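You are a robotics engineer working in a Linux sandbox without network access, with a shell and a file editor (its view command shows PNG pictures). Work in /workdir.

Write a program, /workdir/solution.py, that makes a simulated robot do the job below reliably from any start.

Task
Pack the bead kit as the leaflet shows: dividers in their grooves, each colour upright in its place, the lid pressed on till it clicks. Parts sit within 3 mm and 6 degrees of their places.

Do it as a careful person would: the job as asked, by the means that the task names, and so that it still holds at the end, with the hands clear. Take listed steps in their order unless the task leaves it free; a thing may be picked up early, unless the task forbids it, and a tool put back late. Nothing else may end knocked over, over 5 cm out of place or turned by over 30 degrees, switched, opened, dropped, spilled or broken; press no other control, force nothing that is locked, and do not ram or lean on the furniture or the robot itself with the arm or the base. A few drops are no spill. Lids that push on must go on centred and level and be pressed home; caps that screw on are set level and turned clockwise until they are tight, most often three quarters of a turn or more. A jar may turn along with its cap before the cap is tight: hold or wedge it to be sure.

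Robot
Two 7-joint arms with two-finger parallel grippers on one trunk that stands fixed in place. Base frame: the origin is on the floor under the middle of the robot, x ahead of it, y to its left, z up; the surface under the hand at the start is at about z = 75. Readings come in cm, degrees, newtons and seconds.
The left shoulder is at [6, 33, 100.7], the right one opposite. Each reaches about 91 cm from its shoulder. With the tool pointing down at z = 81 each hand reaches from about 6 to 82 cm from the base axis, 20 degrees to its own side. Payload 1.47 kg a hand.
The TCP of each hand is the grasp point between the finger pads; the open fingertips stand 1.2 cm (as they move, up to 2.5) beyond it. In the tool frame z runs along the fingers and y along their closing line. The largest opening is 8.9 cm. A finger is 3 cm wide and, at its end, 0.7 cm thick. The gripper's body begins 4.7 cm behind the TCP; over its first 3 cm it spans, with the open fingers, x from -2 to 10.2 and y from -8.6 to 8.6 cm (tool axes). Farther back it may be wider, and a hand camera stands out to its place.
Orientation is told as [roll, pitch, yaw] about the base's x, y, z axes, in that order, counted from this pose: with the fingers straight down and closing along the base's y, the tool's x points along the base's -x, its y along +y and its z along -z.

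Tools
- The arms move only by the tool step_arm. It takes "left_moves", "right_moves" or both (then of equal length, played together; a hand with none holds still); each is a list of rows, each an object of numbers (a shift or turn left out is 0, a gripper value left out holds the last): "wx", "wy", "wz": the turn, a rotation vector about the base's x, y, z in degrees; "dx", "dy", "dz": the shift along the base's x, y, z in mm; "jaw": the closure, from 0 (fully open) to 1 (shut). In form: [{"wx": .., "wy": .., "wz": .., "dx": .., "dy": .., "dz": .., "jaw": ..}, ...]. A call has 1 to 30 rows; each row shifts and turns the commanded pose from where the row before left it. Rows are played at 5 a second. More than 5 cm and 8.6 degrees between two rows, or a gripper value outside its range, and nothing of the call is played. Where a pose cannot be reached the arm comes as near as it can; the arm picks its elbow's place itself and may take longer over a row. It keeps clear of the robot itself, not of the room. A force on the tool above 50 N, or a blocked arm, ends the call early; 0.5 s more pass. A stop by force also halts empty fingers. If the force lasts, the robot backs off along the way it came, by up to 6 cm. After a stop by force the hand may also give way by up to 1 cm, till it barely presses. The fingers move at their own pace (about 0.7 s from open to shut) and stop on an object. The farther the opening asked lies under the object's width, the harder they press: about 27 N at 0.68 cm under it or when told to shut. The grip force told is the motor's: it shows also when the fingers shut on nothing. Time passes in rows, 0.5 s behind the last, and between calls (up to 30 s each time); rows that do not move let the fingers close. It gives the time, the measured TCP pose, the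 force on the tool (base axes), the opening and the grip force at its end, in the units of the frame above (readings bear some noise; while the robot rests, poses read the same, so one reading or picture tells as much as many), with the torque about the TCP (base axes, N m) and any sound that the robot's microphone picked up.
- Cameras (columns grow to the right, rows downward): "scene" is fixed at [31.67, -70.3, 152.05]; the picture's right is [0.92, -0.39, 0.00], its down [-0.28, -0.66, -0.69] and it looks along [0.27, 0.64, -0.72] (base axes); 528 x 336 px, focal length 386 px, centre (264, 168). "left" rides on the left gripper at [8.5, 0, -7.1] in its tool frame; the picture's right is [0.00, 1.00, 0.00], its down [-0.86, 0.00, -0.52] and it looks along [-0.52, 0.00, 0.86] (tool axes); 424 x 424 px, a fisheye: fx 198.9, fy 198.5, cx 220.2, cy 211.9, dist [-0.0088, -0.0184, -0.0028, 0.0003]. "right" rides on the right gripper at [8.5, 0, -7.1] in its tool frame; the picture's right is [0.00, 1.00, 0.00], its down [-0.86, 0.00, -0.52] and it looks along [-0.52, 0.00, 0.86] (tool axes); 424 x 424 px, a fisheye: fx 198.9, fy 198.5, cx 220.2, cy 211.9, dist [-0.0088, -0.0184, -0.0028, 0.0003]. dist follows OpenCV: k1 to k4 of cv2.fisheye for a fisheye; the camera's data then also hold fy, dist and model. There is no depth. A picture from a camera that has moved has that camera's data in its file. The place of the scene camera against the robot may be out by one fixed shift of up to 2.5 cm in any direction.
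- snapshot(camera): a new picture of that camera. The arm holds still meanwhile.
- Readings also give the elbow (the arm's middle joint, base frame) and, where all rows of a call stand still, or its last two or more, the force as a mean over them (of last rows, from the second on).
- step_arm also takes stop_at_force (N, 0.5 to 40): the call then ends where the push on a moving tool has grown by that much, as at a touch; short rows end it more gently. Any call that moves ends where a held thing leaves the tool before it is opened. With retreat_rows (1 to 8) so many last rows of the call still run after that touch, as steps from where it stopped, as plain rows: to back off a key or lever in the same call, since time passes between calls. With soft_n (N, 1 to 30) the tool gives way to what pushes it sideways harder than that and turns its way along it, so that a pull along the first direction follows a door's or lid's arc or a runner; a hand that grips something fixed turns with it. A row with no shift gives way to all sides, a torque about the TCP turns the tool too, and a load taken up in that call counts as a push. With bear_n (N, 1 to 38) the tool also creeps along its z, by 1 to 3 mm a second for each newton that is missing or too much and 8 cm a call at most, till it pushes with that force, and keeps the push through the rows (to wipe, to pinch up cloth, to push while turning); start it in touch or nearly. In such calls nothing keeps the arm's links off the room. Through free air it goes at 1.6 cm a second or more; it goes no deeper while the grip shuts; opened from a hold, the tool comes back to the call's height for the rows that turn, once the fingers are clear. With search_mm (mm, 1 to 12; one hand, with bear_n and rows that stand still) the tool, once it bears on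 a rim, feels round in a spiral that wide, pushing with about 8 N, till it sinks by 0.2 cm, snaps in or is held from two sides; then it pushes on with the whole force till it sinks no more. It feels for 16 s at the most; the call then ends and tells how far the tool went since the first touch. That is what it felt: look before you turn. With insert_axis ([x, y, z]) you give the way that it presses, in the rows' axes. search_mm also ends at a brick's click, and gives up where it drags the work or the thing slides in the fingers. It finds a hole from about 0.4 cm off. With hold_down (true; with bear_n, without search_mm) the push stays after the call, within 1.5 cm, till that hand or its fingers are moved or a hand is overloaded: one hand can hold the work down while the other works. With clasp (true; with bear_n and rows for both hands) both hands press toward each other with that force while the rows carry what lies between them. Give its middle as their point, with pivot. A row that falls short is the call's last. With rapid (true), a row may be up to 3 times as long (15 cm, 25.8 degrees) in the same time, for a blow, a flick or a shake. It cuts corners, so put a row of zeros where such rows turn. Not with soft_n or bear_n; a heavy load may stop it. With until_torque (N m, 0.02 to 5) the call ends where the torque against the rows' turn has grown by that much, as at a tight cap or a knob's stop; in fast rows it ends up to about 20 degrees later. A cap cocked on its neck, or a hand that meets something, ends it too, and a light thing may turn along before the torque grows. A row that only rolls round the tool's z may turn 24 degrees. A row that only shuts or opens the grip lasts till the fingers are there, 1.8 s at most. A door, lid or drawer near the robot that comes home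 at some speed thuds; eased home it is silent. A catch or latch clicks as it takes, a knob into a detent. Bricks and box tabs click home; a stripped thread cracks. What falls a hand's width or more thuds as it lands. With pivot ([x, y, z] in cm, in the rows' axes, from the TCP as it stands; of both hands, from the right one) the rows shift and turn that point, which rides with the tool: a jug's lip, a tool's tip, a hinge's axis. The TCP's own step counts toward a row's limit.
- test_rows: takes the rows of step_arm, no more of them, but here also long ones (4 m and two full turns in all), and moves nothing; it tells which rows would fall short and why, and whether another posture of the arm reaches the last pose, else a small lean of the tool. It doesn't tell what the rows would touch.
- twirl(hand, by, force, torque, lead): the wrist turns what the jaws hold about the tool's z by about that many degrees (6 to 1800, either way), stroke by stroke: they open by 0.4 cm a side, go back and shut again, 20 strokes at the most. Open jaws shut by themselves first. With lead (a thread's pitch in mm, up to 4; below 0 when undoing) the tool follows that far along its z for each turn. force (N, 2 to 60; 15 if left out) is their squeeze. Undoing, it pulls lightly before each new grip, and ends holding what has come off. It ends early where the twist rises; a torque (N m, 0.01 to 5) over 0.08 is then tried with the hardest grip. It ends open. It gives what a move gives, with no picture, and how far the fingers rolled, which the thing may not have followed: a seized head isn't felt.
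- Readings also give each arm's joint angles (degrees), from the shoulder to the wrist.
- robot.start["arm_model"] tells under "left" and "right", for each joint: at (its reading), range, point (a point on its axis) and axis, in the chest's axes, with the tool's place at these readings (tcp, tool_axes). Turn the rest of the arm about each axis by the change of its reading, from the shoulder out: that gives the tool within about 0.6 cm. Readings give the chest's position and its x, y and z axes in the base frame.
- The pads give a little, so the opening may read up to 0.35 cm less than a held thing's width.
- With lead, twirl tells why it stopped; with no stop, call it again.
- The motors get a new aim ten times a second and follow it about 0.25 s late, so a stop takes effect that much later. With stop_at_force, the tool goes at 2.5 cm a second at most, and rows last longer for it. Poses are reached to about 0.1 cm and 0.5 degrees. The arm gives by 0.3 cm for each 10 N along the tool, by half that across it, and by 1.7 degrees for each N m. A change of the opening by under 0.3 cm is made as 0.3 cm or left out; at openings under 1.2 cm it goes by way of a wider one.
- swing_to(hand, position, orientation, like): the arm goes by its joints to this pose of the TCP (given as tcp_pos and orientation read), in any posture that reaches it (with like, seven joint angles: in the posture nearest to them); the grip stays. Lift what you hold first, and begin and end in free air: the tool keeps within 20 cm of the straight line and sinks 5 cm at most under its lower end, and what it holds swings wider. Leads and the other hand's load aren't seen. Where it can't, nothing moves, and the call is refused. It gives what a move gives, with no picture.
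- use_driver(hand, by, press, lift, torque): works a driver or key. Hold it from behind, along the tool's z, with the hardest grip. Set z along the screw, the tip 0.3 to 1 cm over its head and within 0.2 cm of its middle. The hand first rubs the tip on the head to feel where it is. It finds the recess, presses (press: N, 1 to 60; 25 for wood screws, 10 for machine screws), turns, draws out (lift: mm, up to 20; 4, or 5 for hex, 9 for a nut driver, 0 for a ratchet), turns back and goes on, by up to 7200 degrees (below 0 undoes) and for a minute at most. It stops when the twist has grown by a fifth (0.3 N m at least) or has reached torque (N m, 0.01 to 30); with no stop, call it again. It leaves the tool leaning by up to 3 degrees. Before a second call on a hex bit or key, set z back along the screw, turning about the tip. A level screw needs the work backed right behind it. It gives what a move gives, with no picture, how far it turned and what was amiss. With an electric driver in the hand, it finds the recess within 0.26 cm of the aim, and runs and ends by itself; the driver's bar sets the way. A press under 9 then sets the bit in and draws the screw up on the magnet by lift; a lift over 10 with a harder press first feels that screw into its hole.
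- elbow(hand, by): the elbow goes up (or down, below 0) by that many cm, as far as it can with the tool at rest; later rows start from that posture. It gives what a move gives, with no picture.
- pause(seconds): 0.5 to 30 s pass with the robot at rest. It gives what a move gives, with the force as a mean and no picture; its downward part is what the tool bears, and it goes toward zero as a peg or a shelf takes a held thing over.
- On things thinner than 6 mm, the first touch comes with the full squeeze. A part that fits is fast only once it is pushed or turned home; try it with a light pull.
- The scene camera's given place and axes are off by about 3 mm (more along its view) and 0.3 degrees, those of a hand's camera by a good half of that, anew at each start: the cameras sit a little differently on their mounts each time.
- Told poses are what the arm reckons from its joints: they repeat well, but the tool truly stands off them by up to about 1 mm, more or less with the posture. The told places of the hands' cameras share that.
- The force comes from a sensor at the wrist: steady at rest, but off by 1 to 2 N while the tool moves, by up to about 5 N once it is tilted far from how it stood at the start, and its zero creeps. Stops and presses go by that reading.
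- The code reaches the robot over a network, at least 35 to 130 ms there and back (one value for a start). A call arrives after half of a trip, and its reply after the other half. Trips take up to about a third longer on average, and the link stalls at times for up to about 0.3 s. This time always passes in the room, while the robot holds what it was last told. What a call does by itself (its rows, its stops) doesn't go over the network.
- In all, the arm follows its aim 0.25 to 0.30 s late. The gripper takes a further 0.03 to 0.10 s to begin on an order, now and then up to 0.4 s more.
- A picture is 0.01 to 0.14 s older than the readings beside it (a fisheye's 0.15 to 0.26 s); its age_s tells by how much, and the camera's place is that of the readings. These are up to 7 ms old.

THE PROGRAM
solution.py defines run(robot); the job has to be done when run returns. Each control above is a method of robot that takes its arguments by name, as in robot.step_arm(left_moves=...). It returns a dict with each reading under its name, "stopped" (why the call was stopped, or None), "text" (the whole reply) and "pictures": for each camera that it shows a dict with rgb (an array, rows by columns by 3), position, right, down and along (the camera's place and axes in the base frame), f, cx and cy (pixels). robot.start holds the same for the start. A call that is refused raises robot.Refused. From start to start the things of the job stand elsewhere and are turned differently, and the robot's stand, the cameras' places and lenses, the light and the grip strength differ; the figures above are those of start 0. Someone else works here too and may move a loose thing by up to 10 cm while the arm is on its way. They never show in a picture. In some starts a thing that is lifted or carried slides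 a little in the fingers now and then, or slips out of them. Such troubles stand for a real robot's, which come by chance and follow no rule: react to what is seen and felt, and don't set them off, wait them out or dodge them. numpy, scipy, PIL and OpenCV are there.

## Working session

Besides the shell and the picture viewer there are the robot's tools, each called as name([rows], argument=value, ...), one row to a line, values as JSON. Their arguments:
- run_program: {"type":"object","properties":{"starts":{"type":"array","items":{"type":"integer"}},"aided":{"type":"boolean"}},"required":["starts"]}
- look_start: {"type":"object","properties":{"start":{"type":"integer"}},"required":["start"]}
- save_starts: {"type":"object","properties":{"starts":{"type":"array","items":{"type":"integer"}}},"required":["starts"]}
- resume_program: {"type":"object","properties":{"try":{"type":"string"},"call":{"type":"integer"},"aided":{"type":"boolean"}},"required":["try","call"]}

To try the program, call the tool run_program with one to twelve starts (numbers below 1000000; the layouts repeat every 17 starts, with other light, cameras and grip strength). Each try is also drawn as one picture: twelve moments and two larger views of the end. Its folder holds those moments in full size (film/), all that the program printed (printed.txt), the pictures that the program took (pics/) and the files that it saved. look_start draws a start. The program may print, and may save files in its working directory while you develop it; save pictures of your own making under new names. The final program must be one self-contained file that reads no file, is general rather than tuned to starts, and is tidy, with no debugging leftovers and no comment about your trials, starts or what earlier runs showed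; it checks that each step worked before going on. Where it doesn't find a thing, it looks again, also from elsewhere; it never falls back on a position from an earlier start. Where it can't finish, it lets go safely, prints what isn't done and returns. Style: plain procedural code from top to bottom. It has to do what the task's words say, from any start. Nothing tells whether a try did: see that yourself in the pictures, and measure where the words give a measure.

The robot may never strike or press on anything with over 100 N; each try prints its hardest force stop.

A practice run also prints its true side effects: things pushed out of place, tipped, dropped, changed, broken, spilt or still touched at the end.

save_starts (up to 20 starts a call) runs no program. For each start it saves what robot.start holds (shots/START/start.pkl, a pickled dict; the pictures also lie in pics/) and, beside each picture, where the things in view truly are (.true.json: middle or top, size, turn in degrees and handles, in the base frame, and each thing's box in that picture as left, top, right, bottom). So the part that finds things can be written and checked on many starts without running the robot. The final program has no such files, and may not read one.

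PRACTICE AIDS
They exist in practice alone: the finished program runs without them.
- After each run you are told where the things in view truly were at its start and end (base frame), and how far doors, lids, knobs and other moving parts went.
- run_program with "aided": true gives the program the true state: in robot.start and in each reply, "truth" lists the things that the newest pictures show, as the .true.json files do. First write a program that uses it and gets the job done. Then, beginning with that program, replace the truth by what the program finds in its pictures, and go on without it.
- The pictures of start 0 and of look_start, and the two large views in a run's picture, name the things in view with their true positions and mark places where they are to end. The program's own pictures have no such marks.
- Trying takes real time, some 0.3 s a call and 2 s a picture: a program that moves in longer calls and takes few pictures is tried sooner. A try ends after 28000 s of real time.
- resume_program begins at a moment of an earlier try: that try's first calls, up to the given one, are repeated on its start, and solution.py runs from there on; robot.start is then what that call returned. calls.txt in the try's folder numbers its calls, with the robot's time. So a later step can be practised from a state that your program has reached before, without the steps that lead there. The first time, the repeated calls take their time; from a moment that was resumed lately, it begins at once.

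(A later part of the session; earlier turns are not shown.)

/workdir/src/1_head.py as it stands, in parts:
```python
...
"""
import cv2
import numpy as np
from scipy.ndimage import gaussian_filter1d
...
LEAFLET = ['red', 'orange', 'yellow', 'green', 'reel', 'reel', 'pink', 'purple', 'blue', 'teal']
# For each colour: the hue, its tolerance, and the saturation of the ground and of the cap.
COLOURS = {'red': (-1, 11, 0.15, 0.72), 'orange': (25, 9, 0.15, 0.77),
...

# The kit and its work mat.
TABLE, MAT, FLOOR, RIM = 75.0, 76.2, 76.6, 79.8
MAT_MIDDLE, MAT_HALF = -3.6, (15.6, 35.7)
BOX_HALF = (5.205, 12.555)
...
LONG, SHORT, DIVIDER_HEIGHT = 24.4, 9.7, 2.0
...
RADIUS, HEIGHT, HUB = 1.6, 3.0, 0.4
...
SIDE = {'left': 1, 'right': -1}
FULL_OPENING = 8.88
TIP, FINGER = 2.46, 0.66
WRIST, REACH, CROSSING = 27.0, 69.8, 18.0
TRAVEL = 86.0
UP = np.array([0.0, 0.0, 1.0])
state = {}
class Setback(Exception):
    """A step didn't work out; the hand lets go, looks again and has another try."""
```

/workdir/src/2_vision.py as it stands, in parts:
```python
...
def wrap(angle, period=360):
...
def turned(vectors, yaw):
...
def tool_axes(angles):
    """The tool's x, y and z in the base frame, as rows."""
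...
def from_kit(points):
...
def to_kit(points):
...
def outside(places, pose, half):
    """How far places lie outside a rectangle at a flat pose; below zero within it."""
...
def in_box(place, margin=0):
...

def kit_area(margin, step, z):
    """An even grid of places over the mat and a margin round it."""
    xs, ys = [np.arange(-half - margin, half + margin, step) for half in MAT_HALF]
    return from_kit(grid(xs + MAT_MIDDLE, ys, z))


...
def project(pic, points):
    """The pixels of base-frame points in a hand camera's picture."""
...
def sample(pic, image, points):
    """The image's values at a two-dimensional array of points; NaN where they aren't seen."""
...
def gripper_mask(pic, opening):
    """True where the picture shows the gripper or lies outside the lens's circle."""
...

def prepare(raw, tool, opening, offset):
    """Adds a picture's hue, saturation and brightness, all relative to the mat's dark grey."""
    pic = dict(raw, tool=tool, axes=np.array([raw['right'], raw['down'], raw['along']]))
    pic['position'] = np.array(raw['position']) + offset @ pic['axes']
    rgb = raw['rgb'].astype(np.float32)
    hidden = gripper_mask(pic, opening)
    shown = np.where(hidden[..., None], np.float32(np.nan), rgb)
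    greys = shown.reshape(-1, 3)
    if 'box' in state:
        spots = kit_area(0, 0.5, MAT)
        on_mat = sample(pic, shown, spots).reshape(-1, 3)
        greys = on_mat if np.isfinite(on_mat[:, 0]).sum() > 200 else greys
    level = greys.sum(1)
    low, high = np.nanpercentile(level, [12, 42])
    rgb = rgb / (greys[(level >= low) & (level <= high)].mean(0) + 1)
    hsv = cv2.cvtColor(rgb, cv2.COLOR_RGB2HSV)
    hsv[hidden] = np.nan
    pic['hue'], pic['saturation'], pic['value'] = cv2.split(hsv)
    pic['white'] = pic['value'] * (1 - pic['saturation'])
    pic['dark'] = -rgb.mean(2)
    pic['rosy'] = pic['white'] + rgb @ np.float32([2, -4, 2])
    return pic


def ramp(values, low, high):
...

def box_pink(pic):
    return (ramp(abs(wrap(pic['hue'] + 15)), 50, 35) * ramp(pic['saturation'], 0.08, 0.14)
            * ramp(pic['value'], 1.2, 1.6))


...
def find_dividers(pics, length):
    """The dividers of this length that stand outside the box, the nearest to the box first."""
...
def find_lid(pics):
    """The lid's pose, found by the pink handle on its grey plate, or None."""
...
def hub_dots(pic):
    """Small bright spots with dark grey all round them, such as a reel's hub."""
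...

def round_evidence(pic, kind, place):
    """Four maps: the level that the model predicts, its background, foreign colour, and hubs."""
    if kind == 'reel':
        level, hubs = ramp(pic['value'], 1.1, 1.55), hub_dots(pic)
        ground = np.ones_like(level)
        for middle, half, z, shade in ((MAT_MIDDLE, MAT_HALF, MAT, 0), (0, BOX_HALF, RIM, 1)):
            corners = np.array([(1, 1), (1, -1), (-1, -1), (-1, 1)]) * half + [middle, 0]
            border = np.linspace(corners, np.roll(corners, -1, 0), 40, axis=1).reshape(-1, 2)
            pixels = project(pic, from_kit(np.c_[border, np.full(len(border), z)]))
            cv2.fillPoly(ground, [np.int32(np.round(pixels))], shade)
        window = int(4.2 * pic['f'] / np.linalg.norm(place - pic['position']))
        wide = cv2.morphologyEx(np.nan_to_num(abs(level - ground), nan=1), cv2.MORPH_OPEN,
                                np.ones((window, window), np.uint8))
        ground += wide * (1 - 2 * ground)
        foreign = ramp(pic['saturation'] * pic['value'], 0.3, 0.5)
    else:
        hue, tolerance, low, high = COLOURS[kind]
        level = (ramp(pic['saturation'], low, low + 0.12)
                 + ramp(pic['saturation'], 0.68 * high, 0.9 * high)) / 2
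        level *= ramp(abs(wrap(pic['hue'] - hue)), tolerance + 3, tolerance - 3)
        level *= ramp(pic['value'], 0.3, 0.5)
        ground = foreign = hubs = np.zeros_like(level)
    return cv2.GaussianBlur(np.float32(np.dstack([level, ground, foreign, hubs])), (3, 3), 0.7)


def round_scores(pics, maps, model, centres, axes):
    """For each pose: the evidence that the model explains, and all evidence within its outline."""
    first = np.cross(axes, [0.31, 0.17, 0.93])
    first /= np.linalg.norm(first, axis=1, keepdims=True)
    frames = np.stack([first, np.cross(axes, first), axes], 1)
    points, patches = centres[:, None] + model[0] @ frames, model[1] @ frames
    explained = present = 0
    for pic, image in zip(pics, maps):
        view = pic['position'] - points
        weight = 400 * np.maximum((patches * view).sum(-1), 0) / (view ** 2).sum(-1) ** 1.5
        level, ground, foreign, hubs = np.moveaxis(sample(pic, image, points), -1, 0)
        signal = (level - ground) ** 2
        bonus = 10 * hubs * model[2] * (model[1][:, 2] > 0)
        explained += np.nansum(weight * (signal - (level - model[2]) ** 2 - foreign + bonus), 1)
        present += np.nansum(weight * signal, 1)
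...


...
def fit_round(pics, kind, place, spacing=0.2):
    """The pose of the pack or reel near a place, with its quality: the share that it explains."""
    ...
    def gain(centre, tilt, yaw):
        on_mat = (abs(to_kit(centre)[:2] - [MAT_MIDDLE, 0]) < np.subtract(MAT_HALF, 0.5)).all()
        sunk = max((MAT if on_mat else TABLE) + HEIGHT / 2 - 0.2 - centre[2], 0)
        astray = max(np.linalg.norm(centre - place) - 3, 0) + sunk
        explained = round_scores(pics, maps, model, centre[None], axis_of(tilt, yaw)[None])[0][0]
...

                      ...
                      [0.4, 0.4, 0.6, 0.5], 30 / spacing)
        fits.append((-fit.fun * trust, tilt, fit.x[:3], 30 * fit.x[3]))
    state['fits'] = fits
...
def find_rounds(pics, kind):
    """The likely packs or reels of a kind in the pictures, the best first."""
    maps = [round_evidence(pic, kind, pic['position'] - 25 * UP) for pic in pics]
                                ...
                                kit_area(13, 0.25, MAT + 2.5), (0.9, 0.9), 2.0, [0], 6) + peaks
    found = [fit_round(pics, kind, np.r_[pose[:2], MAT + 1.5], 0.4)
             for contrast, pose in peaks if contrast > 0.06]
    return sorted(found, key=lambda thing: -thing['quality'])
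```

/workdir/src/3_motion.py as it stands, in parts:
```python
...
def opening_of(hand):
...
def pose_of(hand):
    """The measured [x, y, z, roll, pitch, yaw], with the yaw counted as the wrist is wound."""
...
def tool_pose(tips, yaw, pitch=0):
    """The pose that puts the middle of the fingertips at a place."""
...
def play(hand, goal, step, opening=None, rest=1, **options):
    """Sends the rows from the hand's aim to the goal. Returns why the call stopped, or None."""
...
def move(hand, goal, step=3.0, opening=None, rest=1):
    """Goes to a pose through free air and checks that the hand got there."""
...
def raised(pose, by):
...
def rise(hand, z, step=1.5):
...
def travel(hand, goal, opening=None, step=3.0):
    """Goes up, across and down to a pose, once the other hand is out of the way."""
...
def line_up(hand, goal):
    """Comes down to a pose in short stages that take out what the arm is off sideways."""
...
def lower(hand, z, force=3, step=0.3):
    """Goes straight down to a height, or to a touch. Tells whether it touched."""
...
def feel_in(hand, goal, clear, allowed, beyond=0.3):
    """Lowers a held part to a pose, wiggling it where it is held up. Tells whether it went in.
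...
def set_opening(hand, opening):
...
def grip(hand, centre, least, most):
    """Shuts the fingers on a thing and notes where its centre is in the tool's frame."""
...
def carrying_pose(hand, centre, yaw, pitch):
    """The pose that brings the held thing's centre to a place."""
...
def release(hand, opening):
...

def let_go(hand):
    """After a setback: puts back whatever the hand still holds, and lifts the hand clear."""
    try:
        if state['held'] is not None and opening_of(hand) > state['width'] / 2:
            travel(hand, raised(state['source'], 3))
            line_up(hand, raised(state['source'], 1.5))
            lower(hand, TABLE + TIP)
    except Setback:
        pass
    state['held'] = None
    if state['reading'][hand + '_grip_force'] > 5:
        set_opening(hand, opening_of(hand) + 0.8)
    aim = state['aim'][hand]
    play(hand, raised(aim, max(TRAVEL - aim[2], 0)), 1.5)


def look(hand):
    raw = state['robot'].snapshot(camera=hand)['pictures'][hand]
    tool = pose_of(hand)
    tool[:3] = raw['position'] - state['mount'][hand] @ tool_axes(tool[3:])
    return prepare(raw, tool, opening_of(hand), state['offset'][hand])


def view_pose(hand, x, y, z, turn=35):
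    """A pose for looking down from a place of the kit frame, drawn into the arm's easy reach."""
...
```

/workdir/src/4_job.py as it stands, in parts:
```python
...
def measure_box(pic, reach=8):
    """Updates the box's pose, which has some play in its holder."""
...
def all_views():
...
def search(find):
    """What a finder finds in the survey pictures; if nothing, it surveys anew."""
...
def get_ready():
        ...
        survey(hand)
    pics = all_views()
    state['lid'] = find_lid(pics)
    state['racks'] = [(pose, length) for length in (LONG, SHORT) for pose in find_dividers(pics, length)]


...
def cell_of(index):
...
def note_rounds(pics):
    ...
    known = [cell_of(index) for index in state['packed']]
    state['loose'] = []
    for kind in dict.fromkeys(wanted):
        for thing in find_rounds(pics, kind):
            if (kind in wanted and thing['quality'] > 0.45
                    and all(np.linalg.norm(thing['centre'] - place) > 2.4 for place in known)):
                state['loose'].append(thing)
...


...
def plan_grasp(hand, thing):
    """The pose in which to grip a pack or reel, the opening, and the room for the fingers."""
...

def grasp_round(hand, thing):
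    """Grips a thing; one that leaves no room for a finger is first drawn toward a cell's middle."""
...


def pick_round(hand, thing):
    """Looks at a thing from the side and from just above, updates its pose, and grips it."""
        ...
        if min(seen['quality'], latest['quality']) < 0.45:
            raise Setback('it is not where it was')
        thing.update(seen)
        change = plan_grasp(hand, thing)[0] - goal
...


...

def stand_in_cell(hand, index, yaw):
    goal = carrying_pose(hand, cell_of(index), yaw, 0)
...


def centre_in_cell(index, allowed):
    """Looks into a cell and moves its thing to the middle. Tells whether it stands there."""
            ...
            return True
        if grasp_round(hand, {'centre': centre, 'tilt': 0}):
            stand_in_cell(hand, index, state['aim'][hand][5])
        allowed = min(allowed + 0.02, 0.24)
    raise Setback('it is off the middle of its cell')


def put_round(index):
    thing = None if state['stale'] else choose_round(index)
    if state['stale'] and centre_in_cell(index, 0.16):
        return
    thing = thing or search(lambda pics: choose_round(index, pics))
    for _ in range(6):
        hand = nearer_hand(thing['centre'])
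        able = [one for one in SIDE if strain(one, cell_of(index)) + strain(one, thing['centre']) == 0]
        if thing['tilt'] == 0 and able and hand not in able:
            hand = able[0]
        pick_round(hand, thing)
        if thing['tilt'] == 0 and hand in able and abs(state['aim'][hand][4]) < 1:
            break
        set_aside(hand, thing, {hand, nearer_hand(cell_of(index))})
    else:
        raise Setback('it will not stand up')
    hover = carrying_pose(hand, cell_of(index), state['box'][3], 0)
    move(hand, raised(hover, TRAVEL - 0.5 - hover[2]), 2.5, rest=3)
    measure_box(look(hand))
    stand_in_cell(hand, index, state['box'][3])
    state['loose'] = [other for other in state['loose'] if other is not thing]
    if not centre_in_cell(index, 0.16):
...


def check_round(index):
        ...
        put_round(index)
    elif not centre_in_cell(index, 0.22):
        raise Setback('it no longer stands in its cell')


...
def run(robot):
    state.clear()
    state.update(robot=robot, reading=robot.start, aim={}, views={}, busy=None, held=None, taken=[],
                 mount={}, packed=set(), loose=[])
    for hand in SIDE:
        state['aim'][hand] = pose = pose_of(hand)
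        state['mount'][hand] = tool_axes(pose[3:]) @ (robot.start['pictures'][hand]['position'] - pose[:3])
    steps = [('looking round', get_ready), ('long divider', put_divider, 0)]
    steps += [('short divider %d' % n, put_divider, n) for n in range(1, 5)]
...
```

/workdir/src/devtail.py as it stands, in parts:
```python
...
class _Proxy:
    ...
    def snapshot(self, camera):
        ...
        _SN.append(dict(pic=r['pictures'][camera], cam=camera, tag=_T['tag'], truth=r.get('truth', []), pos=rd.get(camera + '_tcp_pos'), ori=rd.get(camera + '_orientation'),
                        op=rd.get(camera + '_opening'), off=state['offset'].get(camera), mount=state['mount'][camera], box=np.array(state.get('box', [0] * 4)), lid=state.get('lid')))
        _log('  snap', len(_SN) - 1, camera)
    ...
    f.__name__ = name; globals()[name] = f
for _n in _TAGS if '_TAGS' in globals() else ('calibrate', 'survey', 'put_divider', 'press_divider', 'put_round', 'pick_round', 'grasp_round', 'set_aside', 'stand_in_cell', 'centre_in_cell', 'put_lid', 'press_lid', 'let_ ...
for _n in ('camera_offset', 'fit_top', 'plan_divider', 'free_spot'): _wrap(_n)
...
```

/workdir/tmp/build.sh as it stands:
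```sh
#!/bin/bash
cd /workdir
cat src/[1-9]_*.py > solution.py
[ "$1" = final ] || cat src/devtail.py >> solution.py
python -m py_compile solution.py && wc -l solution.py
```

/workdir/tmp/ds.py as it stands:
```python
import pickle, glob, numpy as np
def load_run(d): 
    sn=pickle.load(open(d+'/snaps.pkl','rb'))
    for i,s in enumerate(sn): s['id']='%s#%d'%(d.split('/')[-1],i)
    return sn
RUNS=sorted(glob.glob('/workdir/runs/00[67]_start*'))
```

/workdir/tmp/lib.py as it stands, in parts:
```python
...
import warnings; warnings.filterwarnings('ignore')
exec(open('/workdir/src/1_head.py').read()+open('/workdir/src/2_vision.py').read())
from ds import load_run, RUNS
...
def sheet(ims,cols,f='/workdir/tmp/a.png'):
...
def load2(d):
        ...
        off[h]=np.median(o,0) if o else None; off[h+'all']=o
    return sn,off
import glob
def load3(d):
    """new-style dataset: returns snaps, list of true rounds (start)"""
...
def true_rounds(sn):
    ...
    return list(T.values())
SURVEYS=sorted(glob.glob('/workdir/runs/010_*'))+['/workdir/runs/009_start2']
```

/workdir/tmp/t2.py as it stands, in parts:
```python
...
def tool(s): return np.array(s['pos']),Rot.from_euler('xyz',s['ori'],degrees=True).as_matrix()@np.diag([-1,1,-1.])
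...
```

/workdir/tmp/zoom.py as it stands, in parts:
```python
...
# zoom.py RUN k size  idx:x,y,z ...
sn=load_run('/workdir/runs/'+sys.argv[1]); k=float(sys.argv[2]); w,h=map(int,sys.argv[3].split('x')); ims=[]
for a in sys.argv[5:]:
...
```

```bash
cd /workdir; python - <<'E'
import re
p='src/2_vision.py'; s=open(p).read()
old=s[s.index("def prepare("):s.index("    hsv = cv2.cvtColor")]
new='''def colour_cast(raw):
    """The colour that the mat's grey has in this camera, judged by the gripper's housing."""
    row, column = int(raw['cy']) + 150, int(raw['cx'])
    cast = raw['rgb'][row - 20:row + 20, column - 50:column + 50].mean((0, 1)) * [1.02, 1, 1.047]
    return np.float32(cast / cast.mean())


def prepare(raw, tool, opening, offset, cast):
    """Adds a picture's hue, saturation and brightness, all relative to the mat's dark grey."""
    pic = dict(raw, tool=tool, axes=np.array([raw['right'], raw['down'], raw['along']]))
    pic['position'] = np.array(raw['position']) + offset @ pic['axes']
    rgb = raw['rgb'] / cast
    hidden = gripper_mask(pic, opening)
    greys = np.where(hidden, np.float32(np.nan), rgb.mean(2))
    if 'box' in state:
        on_mat = sample(pic, greys, kit_area(0, 0.5, MAT))
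        greys = on_mat if np.isfinite(on_mat).sum() > 200 else greys
    rgb /= np.nanpercentile(greys, 27) + 1
'''
s=s.replace(old,new)
old=s[s.index("def round_evidence("):s.index("def round_scores(")]
new='''def covered(pic, middle, half, heights):
    """1 where the picture shows a rectangle of the kit frame at one of these heights, else 0."""
    mask = np.zeros(pic['value'].shape, np.float32)
    corners = np.array([(1, 1), (1, -1), (-1, -1), (-1, 1)]) * half + [middle, 0]
    border = np.linspace(corners, np.roll(corners, -1, 0), 40, axis=1).reshape(-1, 2)
    for z in heights:
        pixels = project(pic, from_kit(np.c_[border, np.full(len(border), z)]))
        cv2.fillPoly(mask, [np.int32(np.round(pixels))], 1)
    return mask


def round_evidence(pic, kind, place):
    """Four maps: the level that the model predicts, its background, foreign colour, and hubs."""
    saturation = pic['saturation']
    if kind == 'reel':
        level, hubs = ramp(pic['value'], 1.1, 1.55), hub_dots(pic)
        ground = np.maximum(1 - covered(pic, MAT_MIDDLE, MAT_HALF, [MAT]),
                            covered(pic, 0, BOX_HALF, [RIM]))
        window = int(4.2 * pic['f'] / np.linalg.norm(place - pic['position']))
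        wide = cv2.morphologyEx(np.nan_to_num(abs(level - ground), nan=1), cv2.MORPH_OPEN,
                                np.ones((window, window), np.uint8))
        ground += wide * (1 - 2 * ground)
        foreign = ramp(saturation * pic['value'], 0.3, 0.5)
    else:
        cap_hue, cap_spread, cap_saturation, hue, spread, low = COLOURS[kind]
        if kind == 'pink':
            low += 0.1 * covered(pic, 0, np.add(BOX_HALF, 0.2), np.linspace(MAT, RIM, 4))
        body = ramp(saturation, low, low + 0.12) * hue_match(pic, hue, spread)
        cap = ramp(saturation / cap_saturation, 0.68, 0.9) * hue_match(pic, cap_hue, cap_spread)
        level = np.maximum(cap, (body + cap) / 2) * ramp(pic['value'], 0.3, 0.5)
        foreign = ramp(saturation, 0.45, 0.6) * (1 - hue_match(pic, cap_hue, cap_spread + 4))
        ground = hubs = np.zeros_like(level)
    return cv2.GaussianBlur(np.float32(np.dstack([level, ground, foreign, hubs])), (3, 3), 0.7)


'''
s=s.replace(old,new)
s=s.replace('''def box_pink(pic):''','''def hue_match(pic, hue, spread):
    return ramp(abs(wrap(pic['hue'] - hue)), spread + 3, spread - 3)


def box_pink(pic):''')
open(p,'w').write(s)
p='src/1_head.py'; s=open(p).read()
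old=s[s.index("# For each colour"):s.index("# The kit and its work mat")]
new='''# For each colour: the cap's hue, spread of hue and saturation, then the beads' hue, spread of hue
# and least saturation.
COLOURS = {'red': (-1, 11, 0.72, 3, 13, 0.15), 'orange': (25, 9, 0.77, 22, 11, 0.15),
           'yellow': (48, 11, 0.76, 47, 13, 0.15), 'green': (131, 22, 0.58, 125, 26, 0.1),
           'teal': (173, 18, 0.68, 170, 20, 0.1), 'blue': (222, 18, 0.68, 224, 20, 0.1),
           'purple': (271, 22, 0.54, 274, 26, 0.1), 'pink': (-19, 11, 0.47, -12, 17, 0.12)}

'''
s=s.replace(old,new).replace("TIP, FINGER = 2.46, 0.66","TIP, FINGER = 2.46, 0.85")
open(p,'w').write(s)
p='src/3_motion.py'; s=open(p).read()
s=s.replace('''    tool = pose_of(hand)
    tool[:3] = raw['position'] - state['mount'][hand] @ tool_axes(tool[3:])
    return prepare(raw, tool, opening_of(hand), state['offset'][hand])''','''    tool = pose_of(hand)
    axes = tool_axes(tool[3:])
    mount = state['mount'].setdefault(hand, axes @ (raw['position'] - tool[:3]))
    tool[:3] = raw['position'] - mount @ axes
    cast = state['cast'].setdefault(hand, colour_cast(raw))
    return prepare(raw, tool, opening_of(hand), state['offset'][hand], cast)''')
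open(p,'w').write(s)
p='tmp/lib.py'; s=open(p).read()
s=s.replace("""    return sn
def Q(s): 
    return prepare(s['pic'],np.r_[s['pos'],s['ori']],s['op'],s['off'])""","""    cast={}
    for s in sn: s['cast']=cast.setdefault(s['cam'],colour_cast(s['pic']))
    return sn
def Q(s): 
    return prepare(s['pic'],np.r_[s['pos'],s['ori']],s['op'],s['off'],s['cast'])""")
s=s.replace("SURVEYS=sorted(glob.glob('/workdir/runs/010_*'))+['/workdir/runs/009_start2']","SURVEYS=sorted(glob.glob('/workdir/runs/010_*'))+['/workdir/runs/009_start2']+['/workdir/runs/019_start%d'%i for i in (1,6,12)]")
open(p,'w').write(s)
E
cd tmp; sed -i "s/sn=load_run('\/workdir\/runs\/'+sys.argv\[1\])/sn=load3('\/workdir\/runs\/'+sys.argv[1])/" zoom.py
cat > t34.py <<'E'
# close-up test of fit_round on logged pick_round pairs
from lib import *
import re,os
from multiprocessing import Pool
cv2.setNumThreads(1)
def one(d):
    sn=load3(d); L=open(d+'/log.txt').read().split('\n'); last=[]; out=[]; Qs=[]; done=set()
    for l in L:
        m=re.match(r'  snap (\d+)',l)
        if m: last.append(int(m[1]))
        m=re.search(r'fit_round 2 \{kind=(\w+) centre=\[([^\]]*)\]',l)
        if m:
            kind=m[1]; place=np.array(m[2].split(),float); S=[sn[i] for i in last[-2:]]; state['box']=S[-1]['box']
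            T=[t for t in S[-1]['truth'] if 'centre' in t and ('reel' if kind=='reel' else 'pack') in t['name']]
            t=min(T,key=lambda t:np.linalg.norm(place-t['centre']))
            if np.linalg.norm(place-t['centre'])>2 or (kind,tuple(t['centre'])) in done: continue
            done.add((kind,tuple(t['centre'])))
            pics=[Q(s) for s in S]; r=fit_round(pics,kind,np.array(t['centre'])+[.2,-.2,0]); r2=fit_round(pics[1:],kind,r['centre'],.4)
            e=r['centre']-t['centre']; Qs.append((kind,r['quality'],r2['quality'],np.linalg.norm(e[:2]),t['tilt']))
            if min(r['quality'],r2['quality'])<.55 or np.linalg.norm(e[:2])>.25 or abs(r['tilt']-t['tilt'])>5: out.append('%s#%d q%.2f/%.2f e%.2f t%d/%d'%(kind,last[-1],r['quality'],r2['quality'],np.linalg.norm(e[:2]),r['tilt'],t['tilt']))
    return d[-11:]+' '+' | '.join(out),Qs
if __name__=='__main__':
    D=[d for pat in (sys.argv[1:] or ['01[1259]_*']) for d in sorted(glob.glob('/workdir/runs/'+pat)) if os.path.exists(d+'/snaps.pkl')]; A=[]
    with Pool(2) as p:
        for o,q in p.imap(one,D):
            A+=q
            if len(o)>13: print(o)
    for k in dict.fromkeys(LEAFLET):
        a=np.array([x[1:4] for x in A if x[0]==k]); print(k,len(a),'q med/min',np.median(a[:,:2],0).round(2),a[:,:2].min(0).round(2),'e',np.median(a[:,2]).round(2),a[:,2].max().round(2))
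E
time python t34.py; time python t17.py pack
```

```text
/011_start4 reel#51 q0.52/0.60 e0.04 t90/90 | blue#86 q0.94/0.98 e0.27 t90/90
/015_start5 reel#63 q1.78/7.59 e0.57 t28/0
/015_start8 blue#87 q0.93/0.96 e0.26 t0/0 | teal#91 q0.94/0.98 e0.29 t0/0
/019_start7 reel#41 q1.95/3.10 e0.62 t28/0
red 17 q med/min [0.93 0.98] [0.73 0.74] e 0.15 0.24
orange 13 q med/min [0.93 0.95] [0.86 0.87] e 0.12 0.2
yellow 10 q med/min [0.92 0.95] [0.9  0.93] e 0.15 0.24
green 15 q med/min [0.92 0.96] [0.67 0.58] e 0.09 0.21
reel 23 q med/min [1.38 2.19] [0.52 0.6 ] e 0.08 0.62
pink 13 q med/min [0.92 0.97] [0.79 0.87] e 0.14 0.24
purple 9 q med/min [0.92 0.96] [0.91 0.94] e 0.13 0.25
blue 10 q med/min [0.92 0.96] [0.71 0.78] e 0.14 0.27
teal 9 q med/min [0.94 0.98] [0.9  0.94] e 0.15 0.29
start11 |pin q0.34 x[9, -45] t90   20s
start13 |pin q0.36 x[9, -45] t90   20s
start14 |pin q0.37 x[8, -46] t90   20s
start15 |ora q0.85 OK e0.8 0/28 |pin q0.35 x[17, -47] t90   20s
start16 |pin q0.37 x[9, -45] t90   19s
_start3 |pin q0.34 x[9, -45] t90   19s
_start4 |pin q0.34 x[9, -45] t90   19s
_start5 |pin q0.33 x[10, -45] t90   20s
_start7 |pin q0.38 x[9, -41] t90   19s
_start8 |pin q0.40 x[9, -42] t90   19s
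_start2 |pin q0.36 x[9, -40] t90   20s
_start1 |gre q0.55 OK e0.1 90/90 |pin q0.37 x[8, -40] t90   20s
_start6 |pin q0.36 x[9, -40] t90   20s
start12 |pin q0.32 x[8, -45] t90   20s
real	0m33.205s
user	1m0.493s
sys	0m0.818s

real	2m20.785s
user	4m35.675s
sys	0m3.357s
```

```bash
cd /workdir/tmp; grep -A3 "snap 41 " ../runs/019_start7/log.txt | cut -c1-200;  grep -A3 "snap 63 " ../runs/015_start5/log.txt | cut -c1-200; cat > t35.py <<'E'
from lib import *
np.set_printoptions(suppress=True,linewidth=200,precision=2)
ims=[]
for d,n in (('019_start7',41),('015_start5',63)):
    sn=load3('/workdir/runs/'+d); S=sn[n-1:n+1]; state['box']=S[-1]['box']; pics=[Q(s) for s in S]
    t=min([t for t in S[-1]['truth'] if 'reel' in t['name']],key=lambda t:np.linalg.norm(np.subtract(t['centre'],S[-1]['pos'])))
    c=np.array(t['centre']); r=fit_round(pics,'reel',c+[.2,-.2,0]); print(c,r,[(round(f[0],1),f[1]) for f in state['fits']])
    for pic in pics:
        px=tuple(map(float,project(pic,c))); ev=np.nan_to_num(round_evidence(pic,'reel',c))
        for im in (pic['rgb'],np.uint8(255*ev[...,[0,1,3]])):
            ims.append(cv2.resize(cv2.getRectSubPix(im,(80,80),px),None,fx=3.5,fy=3.5,interpolation=cv2.INTER_CUBIC))
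sheet(ims,4)
E
python t35.py
```

```text
  snap 41 right
  = fit_round 2 {kind=reel centre=[ 41.06 -27.85  78.05] tilt=28 yaw=110.72 gain=6.30 quality=1.93} [ 5.2   6.11  1.37 -9.68 -2.79]
  = fit_round 1 {kind=reel centre=[ 40.92 -27.29  77.7 ] tilt=0 yaw=7.64 gain=8.32 quality=3.02} [ 8.3   7.86  5.5  -4.51  1.21]
  = plan_grasp  -> ([ 41.06 -27.85  80.51   0.     0.   -69.28], 4.60, 0.70) 
  snap 63 left
  = fit_round 2 {kind=reel centre=[53.65 -8.76 77.7 ] tilt=0 yaw=-0.07 gain=7.75 quality=1.69} [ 7.84  7.62  1.74 -8.74 -0.14]
  = fit_round 1 {kind=reel centre=[53.21 -8.78 79.59] tilt=28 yaw=158.01 gain=8.76 quality=4.80} [ 5.55  8.49  4.33 -7.11 -1.25]
   496 l [53.71, -8.66, 83.3] [-0.1, 0.0, -10.9] F [-0.1, -0.2, 0.1] op 4.64 ey 19.9 j3 11.8 j7 -144.7   
[ 41.  -27.3  77.7] {'kind': 'reel', 'centre': array([ 41.28, -27.85,  78.02]), 'tilt': 28, 'yaw': np.float64(126.75259402761453), 'gain': np.float64(6.19593485851381), 'quality': np.float64(1.9465741980202262)} [(np.float64(5.2), 0), (np.float64(6.0), 28), (np.float64(1.9), 58), (np.float64(-9.7), 90), (np.float64(-2.8), 180)]
[53.8 -8.7 77.7] {'kind': 'reel', 'centre': array([54.27, -9.02, 77.91]), 'tilt': 28, 'yaw': np.float64(153.77846673370493), 'gain': np.float64(7.710634813844189), 'quality': np.float64(1.7842612640178075)} [(np.float64(7.4), 0), (np.float64(7.5), 28), (np.float64(1.6), 58), (np.float64(-9.1), 90), (np.float64(-0.5), 180)]
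```

View /workdir/tmp/a.png

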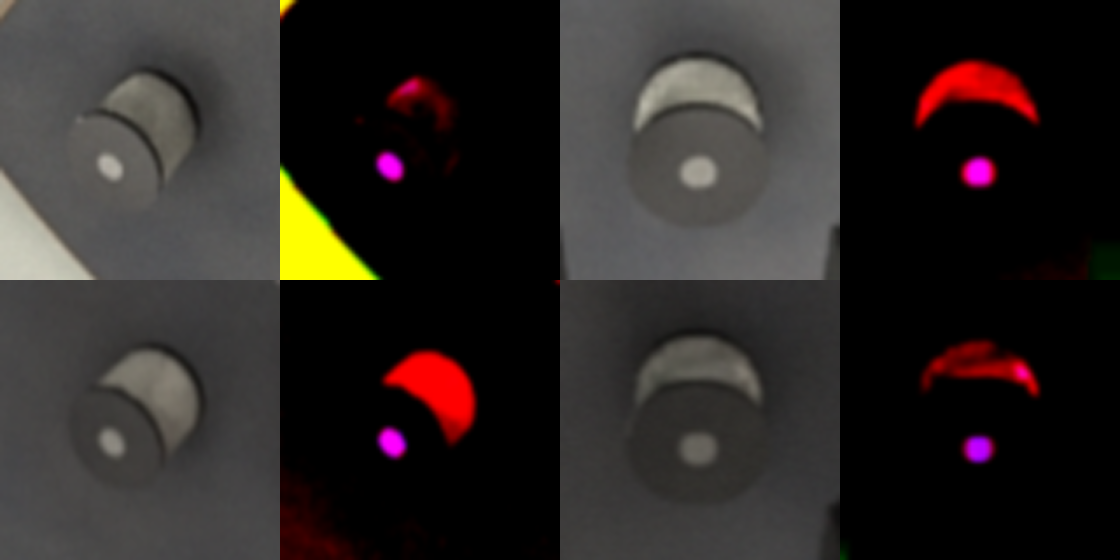

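```bash
cd /workdir; python - <<'E'
p='src/2_vision.py'; s=open(p).read()
s=s.replace('''        level, hubs = ramp(pic['value'], 1.1, 1.55), hub_dots(pic)
''','''        level, hubs = ramp(pic['value'] + 2 * np.minimum(saturation, 0.15), 1.2, 1.65), hub_dots(pic)
''')
s=s.replace('''        on_mat = (abs(to_kit(centre)[:2] - [MAT_MIDDLE, 0]) < np.subtract(MAT_HALF, 0.5)).all()
        sunk = max((MAT if on_mat else TABLE) + HEIGHT / 2 - 0.2 - centre[2], 0)
''','''        sunk = max((MAT if off_mat(centre) < -0.5 else TABLE) + HEIGHT / 2 - 0.2 - centre[2], 0)
''')
s=s.replace('''        fits.append((-fit.fun * trust, tilt''','''        if tilt % 90 and abs(off_mat(fit.x[:3])) > 2.5:
            trust *= 0.85
        fits.append((-fit.fun * trust, tilt''')
open(p,'w').write(s)
p='src/1_head.py'; s=open(p).read()
s=s.replace('''def kit_area(''','''def off_mat(place):
    return outside(to_kit(place), np.array([MAT_MIDDLE, 0, MAT, 0]), MAT_HALF)


def kit_area(''')
open(p,'w').write(s)
E
cd tmp; python t34.py | grep -v "^[ogpbty]\|^red"; python t17.py reel
```

```text
multiprocessing.pool.RemoteTraceback: 
"""
Traceback (most recent call last):
  File "/workdir/tmp/t34.py", line 18, in one
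    pics=[Q(s) for s in S]; r=fit_round(pics,kind,np.array(t['centre'])+[.2,-.2,0]); r2=fit_round(pics[1:],kind,r['centre'],.4)
                              ~~~~~~~~~^^^^^^^^^^^^^^^^^^^^^^^^^^^^^^^^^^^^^^^^^^^^
  File "<string>", line 436, in fit_round
  File "<string>", line 413, in descend
  File "<string>", line 436, in <lambda>
  File "<string>", line 424, in gain
NameError: name 'off_mat' is not defined
"""

The above exception was the direct cause of the following exception:

Traceback (most recent call last):
  File "/workdir/tmp/t34.py", line 25, in <module>
    for o,q in p.imap(one,D):
               ~~~~~~^^^^^^^
NameError: name 'off_mat' is not defined
multiprocessing.pool.RemoteTraceback: 
"""
Traceback (most recent call last):
  File "/workdir/tmp/t17.py", line 11, in one
    F=find_rounds(pics,kind); seen=[]
  File "<string>", line 480, in find_rounds
  File "<string>", line 436, in fit_round
  File "<string>", line 413, in descend
  File "<string>", line 436, in <lambda>
  File "<string>", line 424, in gain
NameError: name 'off_mat' is not defined
"""

The above exception was the direct cause of the following exception:

Traceback (most recent call last):
  File "/workdir/tmp/t17.py", line 23, in <module>
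    for o in p.imap(one,SURVEYS): print(o)
             ~~~~~~^^^^^^^^^^^^^
NameError: name 'off_mat' is not defined
```

```bash
cd /workdir; python - <<'E'
p='src/2_vision.py'; s=open(p).read()
s=s.replace('''def kit_area(''','''def off_mat(place):
    return outside(to_kit(place), np.array([MAT_MIDDLE, 0, MAT, 0]), MAT_HALF)


def kit_area(''')
open(p,'w').write(s)
E
cd tmp; python t34.py 2>&1| grep -v "^[ogpbty]\|^red" | tail; python t17.py reel 2>&1 | tail -14
```

```text
/011_start4 blue#86 q0.94/0.98 e0.27 t90/90
/015_start8 blue#87 q0.93/0.96 e0.26 t0/0 | teal#91 q0.94/0.98 e0.29 t0/0
reel 23 q med/min [1.38 2.2 ] [0.59 0.69] e 0.07 0.25
start11 | q1.94 OK e0.0 0/0 | q1.60 OK e0.1 0/0   13s
start13 | q1.42 OK e0.0 0/0 | q1.42 OK e0.2 0/0 | q0.37 x[-17, 31] t90   12s
start14 | q1.11 OK e0.1 0/0 | q0.87 OK e0.2 28/28 | q0.30 x[-17, 32] t90 | q0.11 x[1, 31] t28   12s
start15 | q2.24 OK e0.0 0/0 | q1.09 OK e0.2 28/28 | q0.44 x[-17, 31] t90   12s
start16 | q1.23 OK e0.2 0/0 | q1.09 OK e0.1 0/0 | q0.25 x[-16, 33] t90 | q0.05 x[7, 19] t28   13s
_start3 | q1.76 OK e0.2 0/0 | q0.74 OK e0.2 0/0 | q0.44 x[-17, 30] t90   12s
_start4 | q1.44 OK e0.0 0/0 | q0.76 OK e0.2 90/90 | q0.38 x[-17, 33] t90 | q0.07 x[1, 32] t28   11s
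_start5 | q1.27 OK e0.0 0/0 | q0.40 x[-17, 31] t90 | q0.07 x[7, 28] t28 | q0.06 x[2, 31] t28   13s
_start7 | q2.84 OK e0.1 0/0 | q0.93 OK e0.1 0/0 | q0.43 x[-17, 30] t90 | q0.08 x[1, 31] t28 | q0.08 x[6, 23] t28   13s
_start8 | q2.13 OK e0.2 0/0 | q2.11 OK e0.1 0/0 | q0.42 x[-17, 31] t90   12s
_start2 | q1.86 OK e0.1 0/0 | q0.97 OK e0.2 0/0 | q0.37 x[-17, 32] t90 | q0.15 x[6, 31] t28   13s
_start1 | q2.24 OK e0.0 0/0 | q1.46 OK e0.1 0/0   13s
_start6 | q1.43 OK e0.1 0/0 | q1.08 OK e0.1 0/0 | q0.43 x[-17, 30] t90   13s
start12 | q1.27 OK e0.1 0/0 | q1.09 OK e0.2 0/0 | q0.33 x[-24, 17] t0   14s
```

```bash
cd /workdir/tmp; cat > t36.py <<'E'
from lib import *
np.set_printoptions(suppress=True,linewidth=200,precision=2)
sn=load3('/workdir/runs/010_start5'); S=[s for s in sn[:14] if s['tag']=='survey']; pics=[Q(s) for s in S]; print(len(S),[s['cam'][0] for s in S])
ims=[]
for t in true_rounds(S):
    if 'reel' in t['name']:
        c=np.array(t['centre']); r=fit_round(pics,'reel',np.r_[c[:2],MAT+1.5],.4); print(t['centre'],to_kit(c),t['tilt'],r['centre'],r['tilt'],r['quality'])
        if t['tilt']:
          for pic in pics:
            px=tuple(map(float,project(pic,c)))
            if np.linalg.norm(pic['position']-c)<35:
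              ev=np.nan_to_num(round_evidence(pic,'reel',c))
              for im in (pic['rgb'],np.uint8(255*ev[...,[0,1,3]])): ims.append(cv2.resize(cv2.getRectSubPix(im,(50,50),px),None,fx=4,fy=4,interpolation=cv2.INTER_CUBIC))
sheet(ims,6)
for r in find_rounds(pics,'reel')[:6]: print(to_kit(r['centre']),r['tilt'],r['quality'])
E
python t36.py
```

```text
8 ['l', 'l', 'l', 'l', 'r', 'r', 'r', 'r']
[73.2, -20.9, 77.0] [ 14.84 -30.84  77.  ] 27 [ 72.97 -20.93  77.12] 28 0.31332621400236316
[43.1, 32.8, 77.7] [-15.4   22.78  77.7 ] 0 [43.05 32.77 77.7 ] 0 1.2715972163493168
[-15.44  22.75  77.7 ] 0 1.2728867310839356
[-16.82  30.5   77.8 ] 90 0.4003652681568081
[-16.87  30.52  77.8 ] 90 0.39901554323718835
[ 6.71 27.68 77.56] 28 0.06966260108882383
[ 1.84 31.37 77.51] 28 0.06300126534607739
[  4.42 -49.38  76.3 ] 28 0.04987175375038933
```

View /workdir/tmp/a.png

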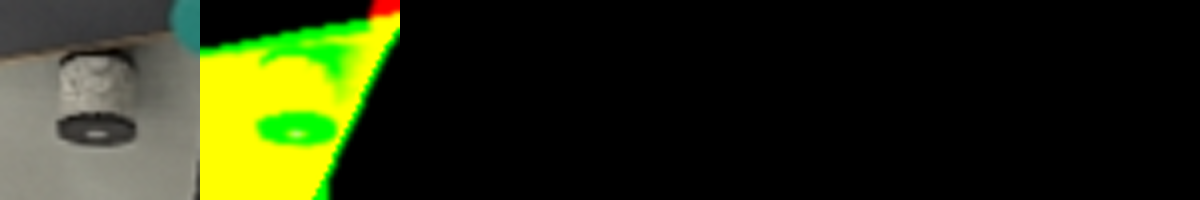

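```bash
cd /workdir; python - <<'E'
p='src/4_job.py'; s=open(p).read()
old=s[s.index("def grasp_round("):s.index("def pick_round(")]
new='''def nudge(hand, centre, goal):
    """Slides a pack or reel toward a place, with the shut fingertips on its top."""
    top = centre + HEIGHT / 2 * UP
    travel(hand, tool_pose(top + UP, state['box'][3]), opening=0)
    if lower(hand, top[2] + TIP - 0.5, 2):
        way = np.r_[np.clip(goal - centre, -1, 1)[:2], np.zeros(4)]
        play(hand, state['aim'][hand], 1, rest=2, bear_n=2.5)
        play(hand, state['aim'][hand] + way, 0.06, rest=3, bear_n=2.5)
    state['aim'][hand][2] = pose_of(hand)[2]
    rise(hand, TRAVEL - 1)


def grasp_round(hand, thing):
    """Grips a thing; one that leaves no room for a finger is drawn toward a cell's middle instead."""
    goal, opening, room = plan_grasp(hand, thing)
    if room < 0.04 and in_box(thing['centre']):
        cells = map(cell_of, range(len(LEAFLET)))
        cell = min(cells, key=lambda cell: np.linalg.norm(cell - thing['centre']))
        nudge(hand, thing['centre'], cell - turned(0.4 * np.sign(to_kit(cell)), state['box'][3]))
        return False
    travel(hand, raised(goal, 3.8), opening)
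    if not feel_in(hand, goal, 2.6 if thing['tilt'] else 1.3, 0.55, 0):
        raise Setback('the fingers are held up')
    grip(hand, thing['centre'], 2.5, 3.7)
    return True


'''
s=s.replace(old,new)
old=s[s.index("def stand_in_cell("):s.index("def centre_in_cell(")]
new='''def stand_in_cell(hand, index):
    hover = carrying_pose(hand, cell_of(index), state['box'][3], 0)
    move(hand, raised(hover, TRAVEL - 0.5 - hover[2]), 2.5, rest=3)
    measure_box(look(hand))
    goal = carrying_pose(hand, cell_of(index), state['box'][3], 0)
    move(hand, raised(goal, 2.4), 1.5, rest=0)
    line_up(hand, raised(goal, 1.0))
    lower(hand, goal[2] - 0.3)
    release(hand, state['width'] + 0.38)
    rise(hand, TRAVEL - 1, 1.0)


'''
s=s.replace(old,new)
s=s.replace('''    hover = carrying_pose(hand, cell_of(index), state['box'][3], 0)
    move(hand, raised(hover, TRAVEL - 0.5 - hover[2]), 2.5, rest=3)
    measure_box(look(hand))
    stand_in_cell(hand, index, state['box'][3])
''','''    stand_in_cell(hand, index)
''')
s=s.replace('''        if grasp_round(hand, {'centre': centre, 'tilt': 0}):
            stand_in_cell(hand, index, state['aim'][hand][5])
        allowed = min(allowed + 0.02, 0.24)
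''','''        nudge(hand, centre, cell_of(index))
        allowed = min(allowed + 0.02, 0.22)
''')
s=s.replace("centre_in_cell(index, 0.16)","centre_in_cell(index, 0.15)").replace("centre_in_cell(index, 0.22)","centre_in_cell(index, 0.2)")
s=s.replace('''        for thing in find_rounds(pics, kind):
            if (kind in wanted and thing['quality'] > 0.45
''','''        things = find_rounds(pics, kind)
        for thing in things:
            thing['quality'] -= sum(0.15 for missed in state['missed'] if missed['kind'] == kind
                                    and np.linalg.norm(missed['centre'] - thing['centre']) < 2)
        for thing in sorted(things, key=lambda thing: -thing['quality']):
            if (kind in wanted and thing['quality'] > 0.45
''')
s=s.replace('''            raise Setback('it is not where it was')
        thing.update(seen)''','''            state['missed'].append(thing)
            raise Setback('it is not where it was')
        thing.update(seen)''')
s=s.replace('''    state['loose'] = []
    for kind in dict''','''    state['lid'], state['loose'] = find_lid(pics), []
    for kind in dict''')
s=s.replace('''    pics = all_views()
    state['lid'] = find_lid(pics)
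    state['racks'] = [(pose, length) for length in (LONG, SHORT) for pose in find_dividers(pics, length)]''','''    state['racks'] = [(pose, length) for length in (LONG, SHORT)
                      for pose in find_dividers(all_views(), length)]''')
s=s.replace('''                 mount={}, packed=set(), loose=[])
    for hand in SIDE:
        state['aim'][hand] = pose = pose_of(hand)
        state['mount'][hand] = tool_axes(pose[3:]) @ (robot.start['pictures'][hand]['position'] - pose[:3])
''','''                 mount={}, cast={}, packed=set(), loose=[], missed=[])
    state['aim'] = {hand: pose_of(hand) for hand in SIDE}
''').replace("reading=robot.start, aim={}, views","reading=robot.start, views")
s=s.replace('''    for _ in range(6):
        try:
            step(*arguments)
            return True
        except Setback as setback:
            print('%s: %s.' % (what, setback))
            state['stale'] = True
            state['views'].clear()
            if state['busy']:
                let_go(state['busy'])
    return False
''','''    for _ in range(6):
        try:
            step(*arguments)
            return True
        except Setback as setback:
            print('%s: %s.' % (what, setback))
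            state['stale'] = True
            state['views'].clear()
            if state['busy']:
                let_go(state['busy'])
    return False
''')
open(p,'w').write(s)
p='src/2_vision.py'; s=open(p).read()
s=s.replace('''    found = [fit_round(pics, kind, np.r_[pose[:2], MAT + 1.5], 0.4)
             for contrast, pose in peaks if contrast > 0.06]
    return sorted(found, key=lambda thing: -thing['quality'])''','''    return [fit_round(pics, kind, np.r_[pose[:2], MAT + 1.5], 0.4)
            for contrast, pose in peaks if contrast > 0.06]''').replace('in the pictures, the best first."""','in the pictures."""')
open(p,'w').write(s)
p='src/3_motion.py'; s=open(p).read()
old=s[s.index("def let_go("):s.index("def look(")]
new='''def let_go(hand):
    """After a setback: puts back whatever the hand still holds, and lifts the hand clear."""
    with suppress(Setback):
        if state['held'] is not None and opening_of(hand) > state['width'] / 2:
            travel(hand, raised(state['source'], 3))
            line_up(hand, raised(state['source'], 1.5))
            lower(hand, TABLE + TIP)
    state['held'] = None
    with suppress(Setback):
        if state['reading'][hand + '_grip_force'] > 5:
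            set_opening(hand, opening_of(hand) + 0.8)
        aim = state['aim'][hand]
        play(hand, raised(aim, max(TRAVEL - aim[2], 0)), 1.5)


'''
s=s.replace(old,new); open(p,'w').write(s)
p='src/1_head.py'; s=open(p).read()
s=s.replace('"""\nimport cv2','"""\nfrom contextlib import suppress\n\nimport cv2'); open(p,'w').write(s)
p='src/devtail.py'; s=open(p).read()
s=s.replace("mount=state['mount'][camera]","mount=state['mount'].get(camera)").replace("'let_go', 'feel_in'","'let_go', 'nudge', 'feel_in'"); open(p,'w').write(s)
p='tmp/lib.py'; s=open(p).read()
s=s[:s.index("SURVEYS=")]+"SURVEYS=['/workdir/runs/'+x for x in '019_start1 012_start2 010_start3 011_start4 015_start5 019_start6 019_start7 015_start8 012_start11 019_start12 010_start13 010_start14 010_start15 010_start16'.split()]\n"
open(p,'w').write(s)
p='tmp/t17.py'; s=open(p).read()
s=s.replace("sn[:12]","sn[:14]").replace("F=find_rounds(pics,kind);","F=sorted(find_rounds(pics,kind),key=lambda t:-t['quality']);"); open(p,'w').write(s)
E
tmp/build.sh; cd tmp; python t17.py reel 2>&1 | tail -14 | cut -c1-100
```

```text
1292 solution.py
_start1 | q2.24 OK e0.0 0/0 | q2.16 OK e0.1 0/0   16s
_start2 | q2.12 OK e0.0 0/0 | q1.05 OK e0.1 0/0 | q0.37 x[-17, 31] t90   14s
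_start3 | q1.76 OK e0.2 0/0 | q0.74 OK e0.2 0/0 | q0.44 x[-17, 30] t90   12s
_start4 | q1.69 OK e0.1 0/0 | q0.51 OK e0.1 90/90 | q0.40 x[-18, 33] t90 | q0.01 x[0, 31] t28   14s
_start5 | q1.50 OK e0.1 0/0 | q0.91 OK e0.2 28/27 | q0.43 x[-17, 30] t90   18s
_start6 | q1.43 OK e0.1 0/0 | q1.10 OK e0.0 0/0   15s
_start7 | q2.44 OK e0.1 0/0 | q0.96 OK e0.1 0/0 | q0.46 x[-17, 31] t90 | q0.04 x[1, 31] t28 | q-0.03
_start8 | q2.05 OK e0.1 0/0 | q1.99 OK e0.2 0/0 | q0.45 x[-17, 31] t90   15s
start11 | q2.02 OK e0.1 0/0 | q1.68 OK e0.1 0/0   15s
start12 | q1.52 OK e0.2 0/0 | q1.27 OK e0.1 0/0 | q0.30 x[-17, 33] t90   16s
start13 | q1.42 OK e0.0 0/0 | q1.42 OK e0.2 0/0 | q0.37 x[-17, 31] t90   11s
start14 | q1.11 OK e0.1 0/0 | q0.87 OK e0.2 28/28 | q0.30 x[-17, 32] t90 | q0.11 x[1, 31] t28   11s
start15 | q2.24 OK e0.0 0/0 | q1.09 OK e0.2 28/28 | q0.44 x[-17, 31] t90   11s
start16 | q1.23 OK e0.2 0/0 | q1.09 OK e0.1 0/0 | q0.25 x[-16, 33] t90 | q0.05 x[7, 19] t28   12s
```

```bash
cd /workdir/tmp; sed -i "s/010_start5/011_start4/; s/<35:/<42:/" t36.py; python t36.py | head -4
```

```text
10 ['l', 'l', 'l', 'l', 'l', 'r', 'r', 'r', 'r', 'r']
[37.5, -41.8, 77.7] [-10.94 -32.1   77.7 ] 0 [ 37.51 -41.89  77.7 ] 0 1.6928659090188283
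[64.8, 22.8, 76.6] [14.99 33.07 76.6 ] 90 [64.74 22.69 76.6 ] 90 0.5888093417647022
[-10.93 -32.18  77.7 ] 0 1.6913845674188965
```

View /workdir/tmp/a.png

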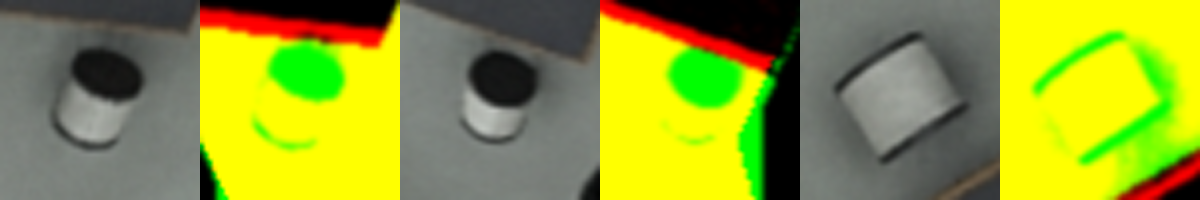

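```bash
cd /workdir; python - <<'E'
p='src/2_vision.py'; s=open(p).read()
s=s.replace('''        ground = np.maximum(1 - covered(pic, MAT_MIDDLE, MAT_HALF, [MAT]),
                            covered(pic, 0, BOX_HALF, [RIM]))
''','''        table = [1 - covered(pic, MAT_MIDDLE, np.add(MAT_HALF, doubt), [MAT]) for doubt in (0.8, -0.5)]
        ground = np.maximum(np.clip(np.nan_to_num(level), *table), covered(pic, 0, BOX_HALF, [RIM]))
''')
open(p,'w').write(s)
E
cd tmp; python t34.py 2>&1| grep "reel" | tail; python t17.py reel 2>&1 | tail -14 | cut -c1-90
```

```text
/015_start5 reel#61 q0.90/1.09 e0.26 t28/26
reel 23 q med/min [1.5  2.23] [0.6 0.7] e 0.08 0.26
_start1 | q2.37 OK e0.1 0/0 | q2.24 OK e0.0 0/0   15s
_start2 | q2.26 OK e0.1 0/0 | q1.16 OK e0.1 0/0 | q0.39 x[-17, 31] t90 | q0.10 x[5, 31] t2
_start3 | q1.91 OK e0.2 0/0 | q0.83 OK e0.2 0/0 | q0.45 x[-17, 30] t90   11s
_start4 | q1.84 OK e0.1 0/0 | q0.66 OK e0.1 90/90 | q0.33 x[-18, 31] t90 | q0.02 x[0, 31] 
_start5 | q1.59 OK e0.1 0/0 | q1.05 OK e0.1 28/27 | q0.43 x[-17, 30] t90   17s
_start6 | q1.60 OK e0.1 0/0 | q1.21 OK e0.0 0/0 | q0.43 x[-17, 30] t90   14s
_start7 | q2.45 OK e0.1 0/0 | q1.04 OK e0.0 0/0 | q0.50 x[-17, 31] t90 | q0.03 x[1, 31] t2
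_start8 | q2.07 OK e0.1 0/0 | q1.99 OK e0.2 0/0 | q0.46 x[-17, 31] t90   15s
start11 | q2.14 OK e0.1 0/0 | q1.96 OK e0.1 0/0   14s
start12 | q2.09 OK e0.2 0/0 | q1.47 OK e0.1 0/0 | q0.31 x[-17, 32] t90   15s
start13 | q1.64 OK e0.2 0/0 | q1.63 OK e0.0 0/0 | q0.37 x[-17, 31] t90   11s
start14 | q1.32 OK e0.1 0/0 | q0.97 OK e0.2 28/28 | q0.35 x[-16, 32] t90   11s
start15 | q2.24 OK e0.0 0/0 | q1.13 OK e1.0 0/28 | q0.44 x[-17, 31] t90   11s
start16 | q1.49 OK e0.1 0/0 | q1.28 OK e0.2 0/0 | q0.27 x[-16, 33] t90 | q0.11 x[1, 31] t2
```

```bash
cd /workdir
tmp/build.sh; cat > tmp/res.py <<'E'
# res.py pattern : summary of setbacks per run
import sys,glob,re
for d in sorted(glob.glob('/workdir/runs/'+sys.argv[1]+'_*')):
    try: L=open(d+'/log.txt').read()
    except FileNotFoundError: L=''
    print(d.split('/')[-1], 'nudges',L.count('>> nudge'),'wiggles',L.count('>> wiggle'),'|',open(d+'/printed.txt').read().replace('\n',' | ')[:int(sys.argv[2]) if len(sys.argv)>2 else 400])
E
```

```text
1292 solution.py
```

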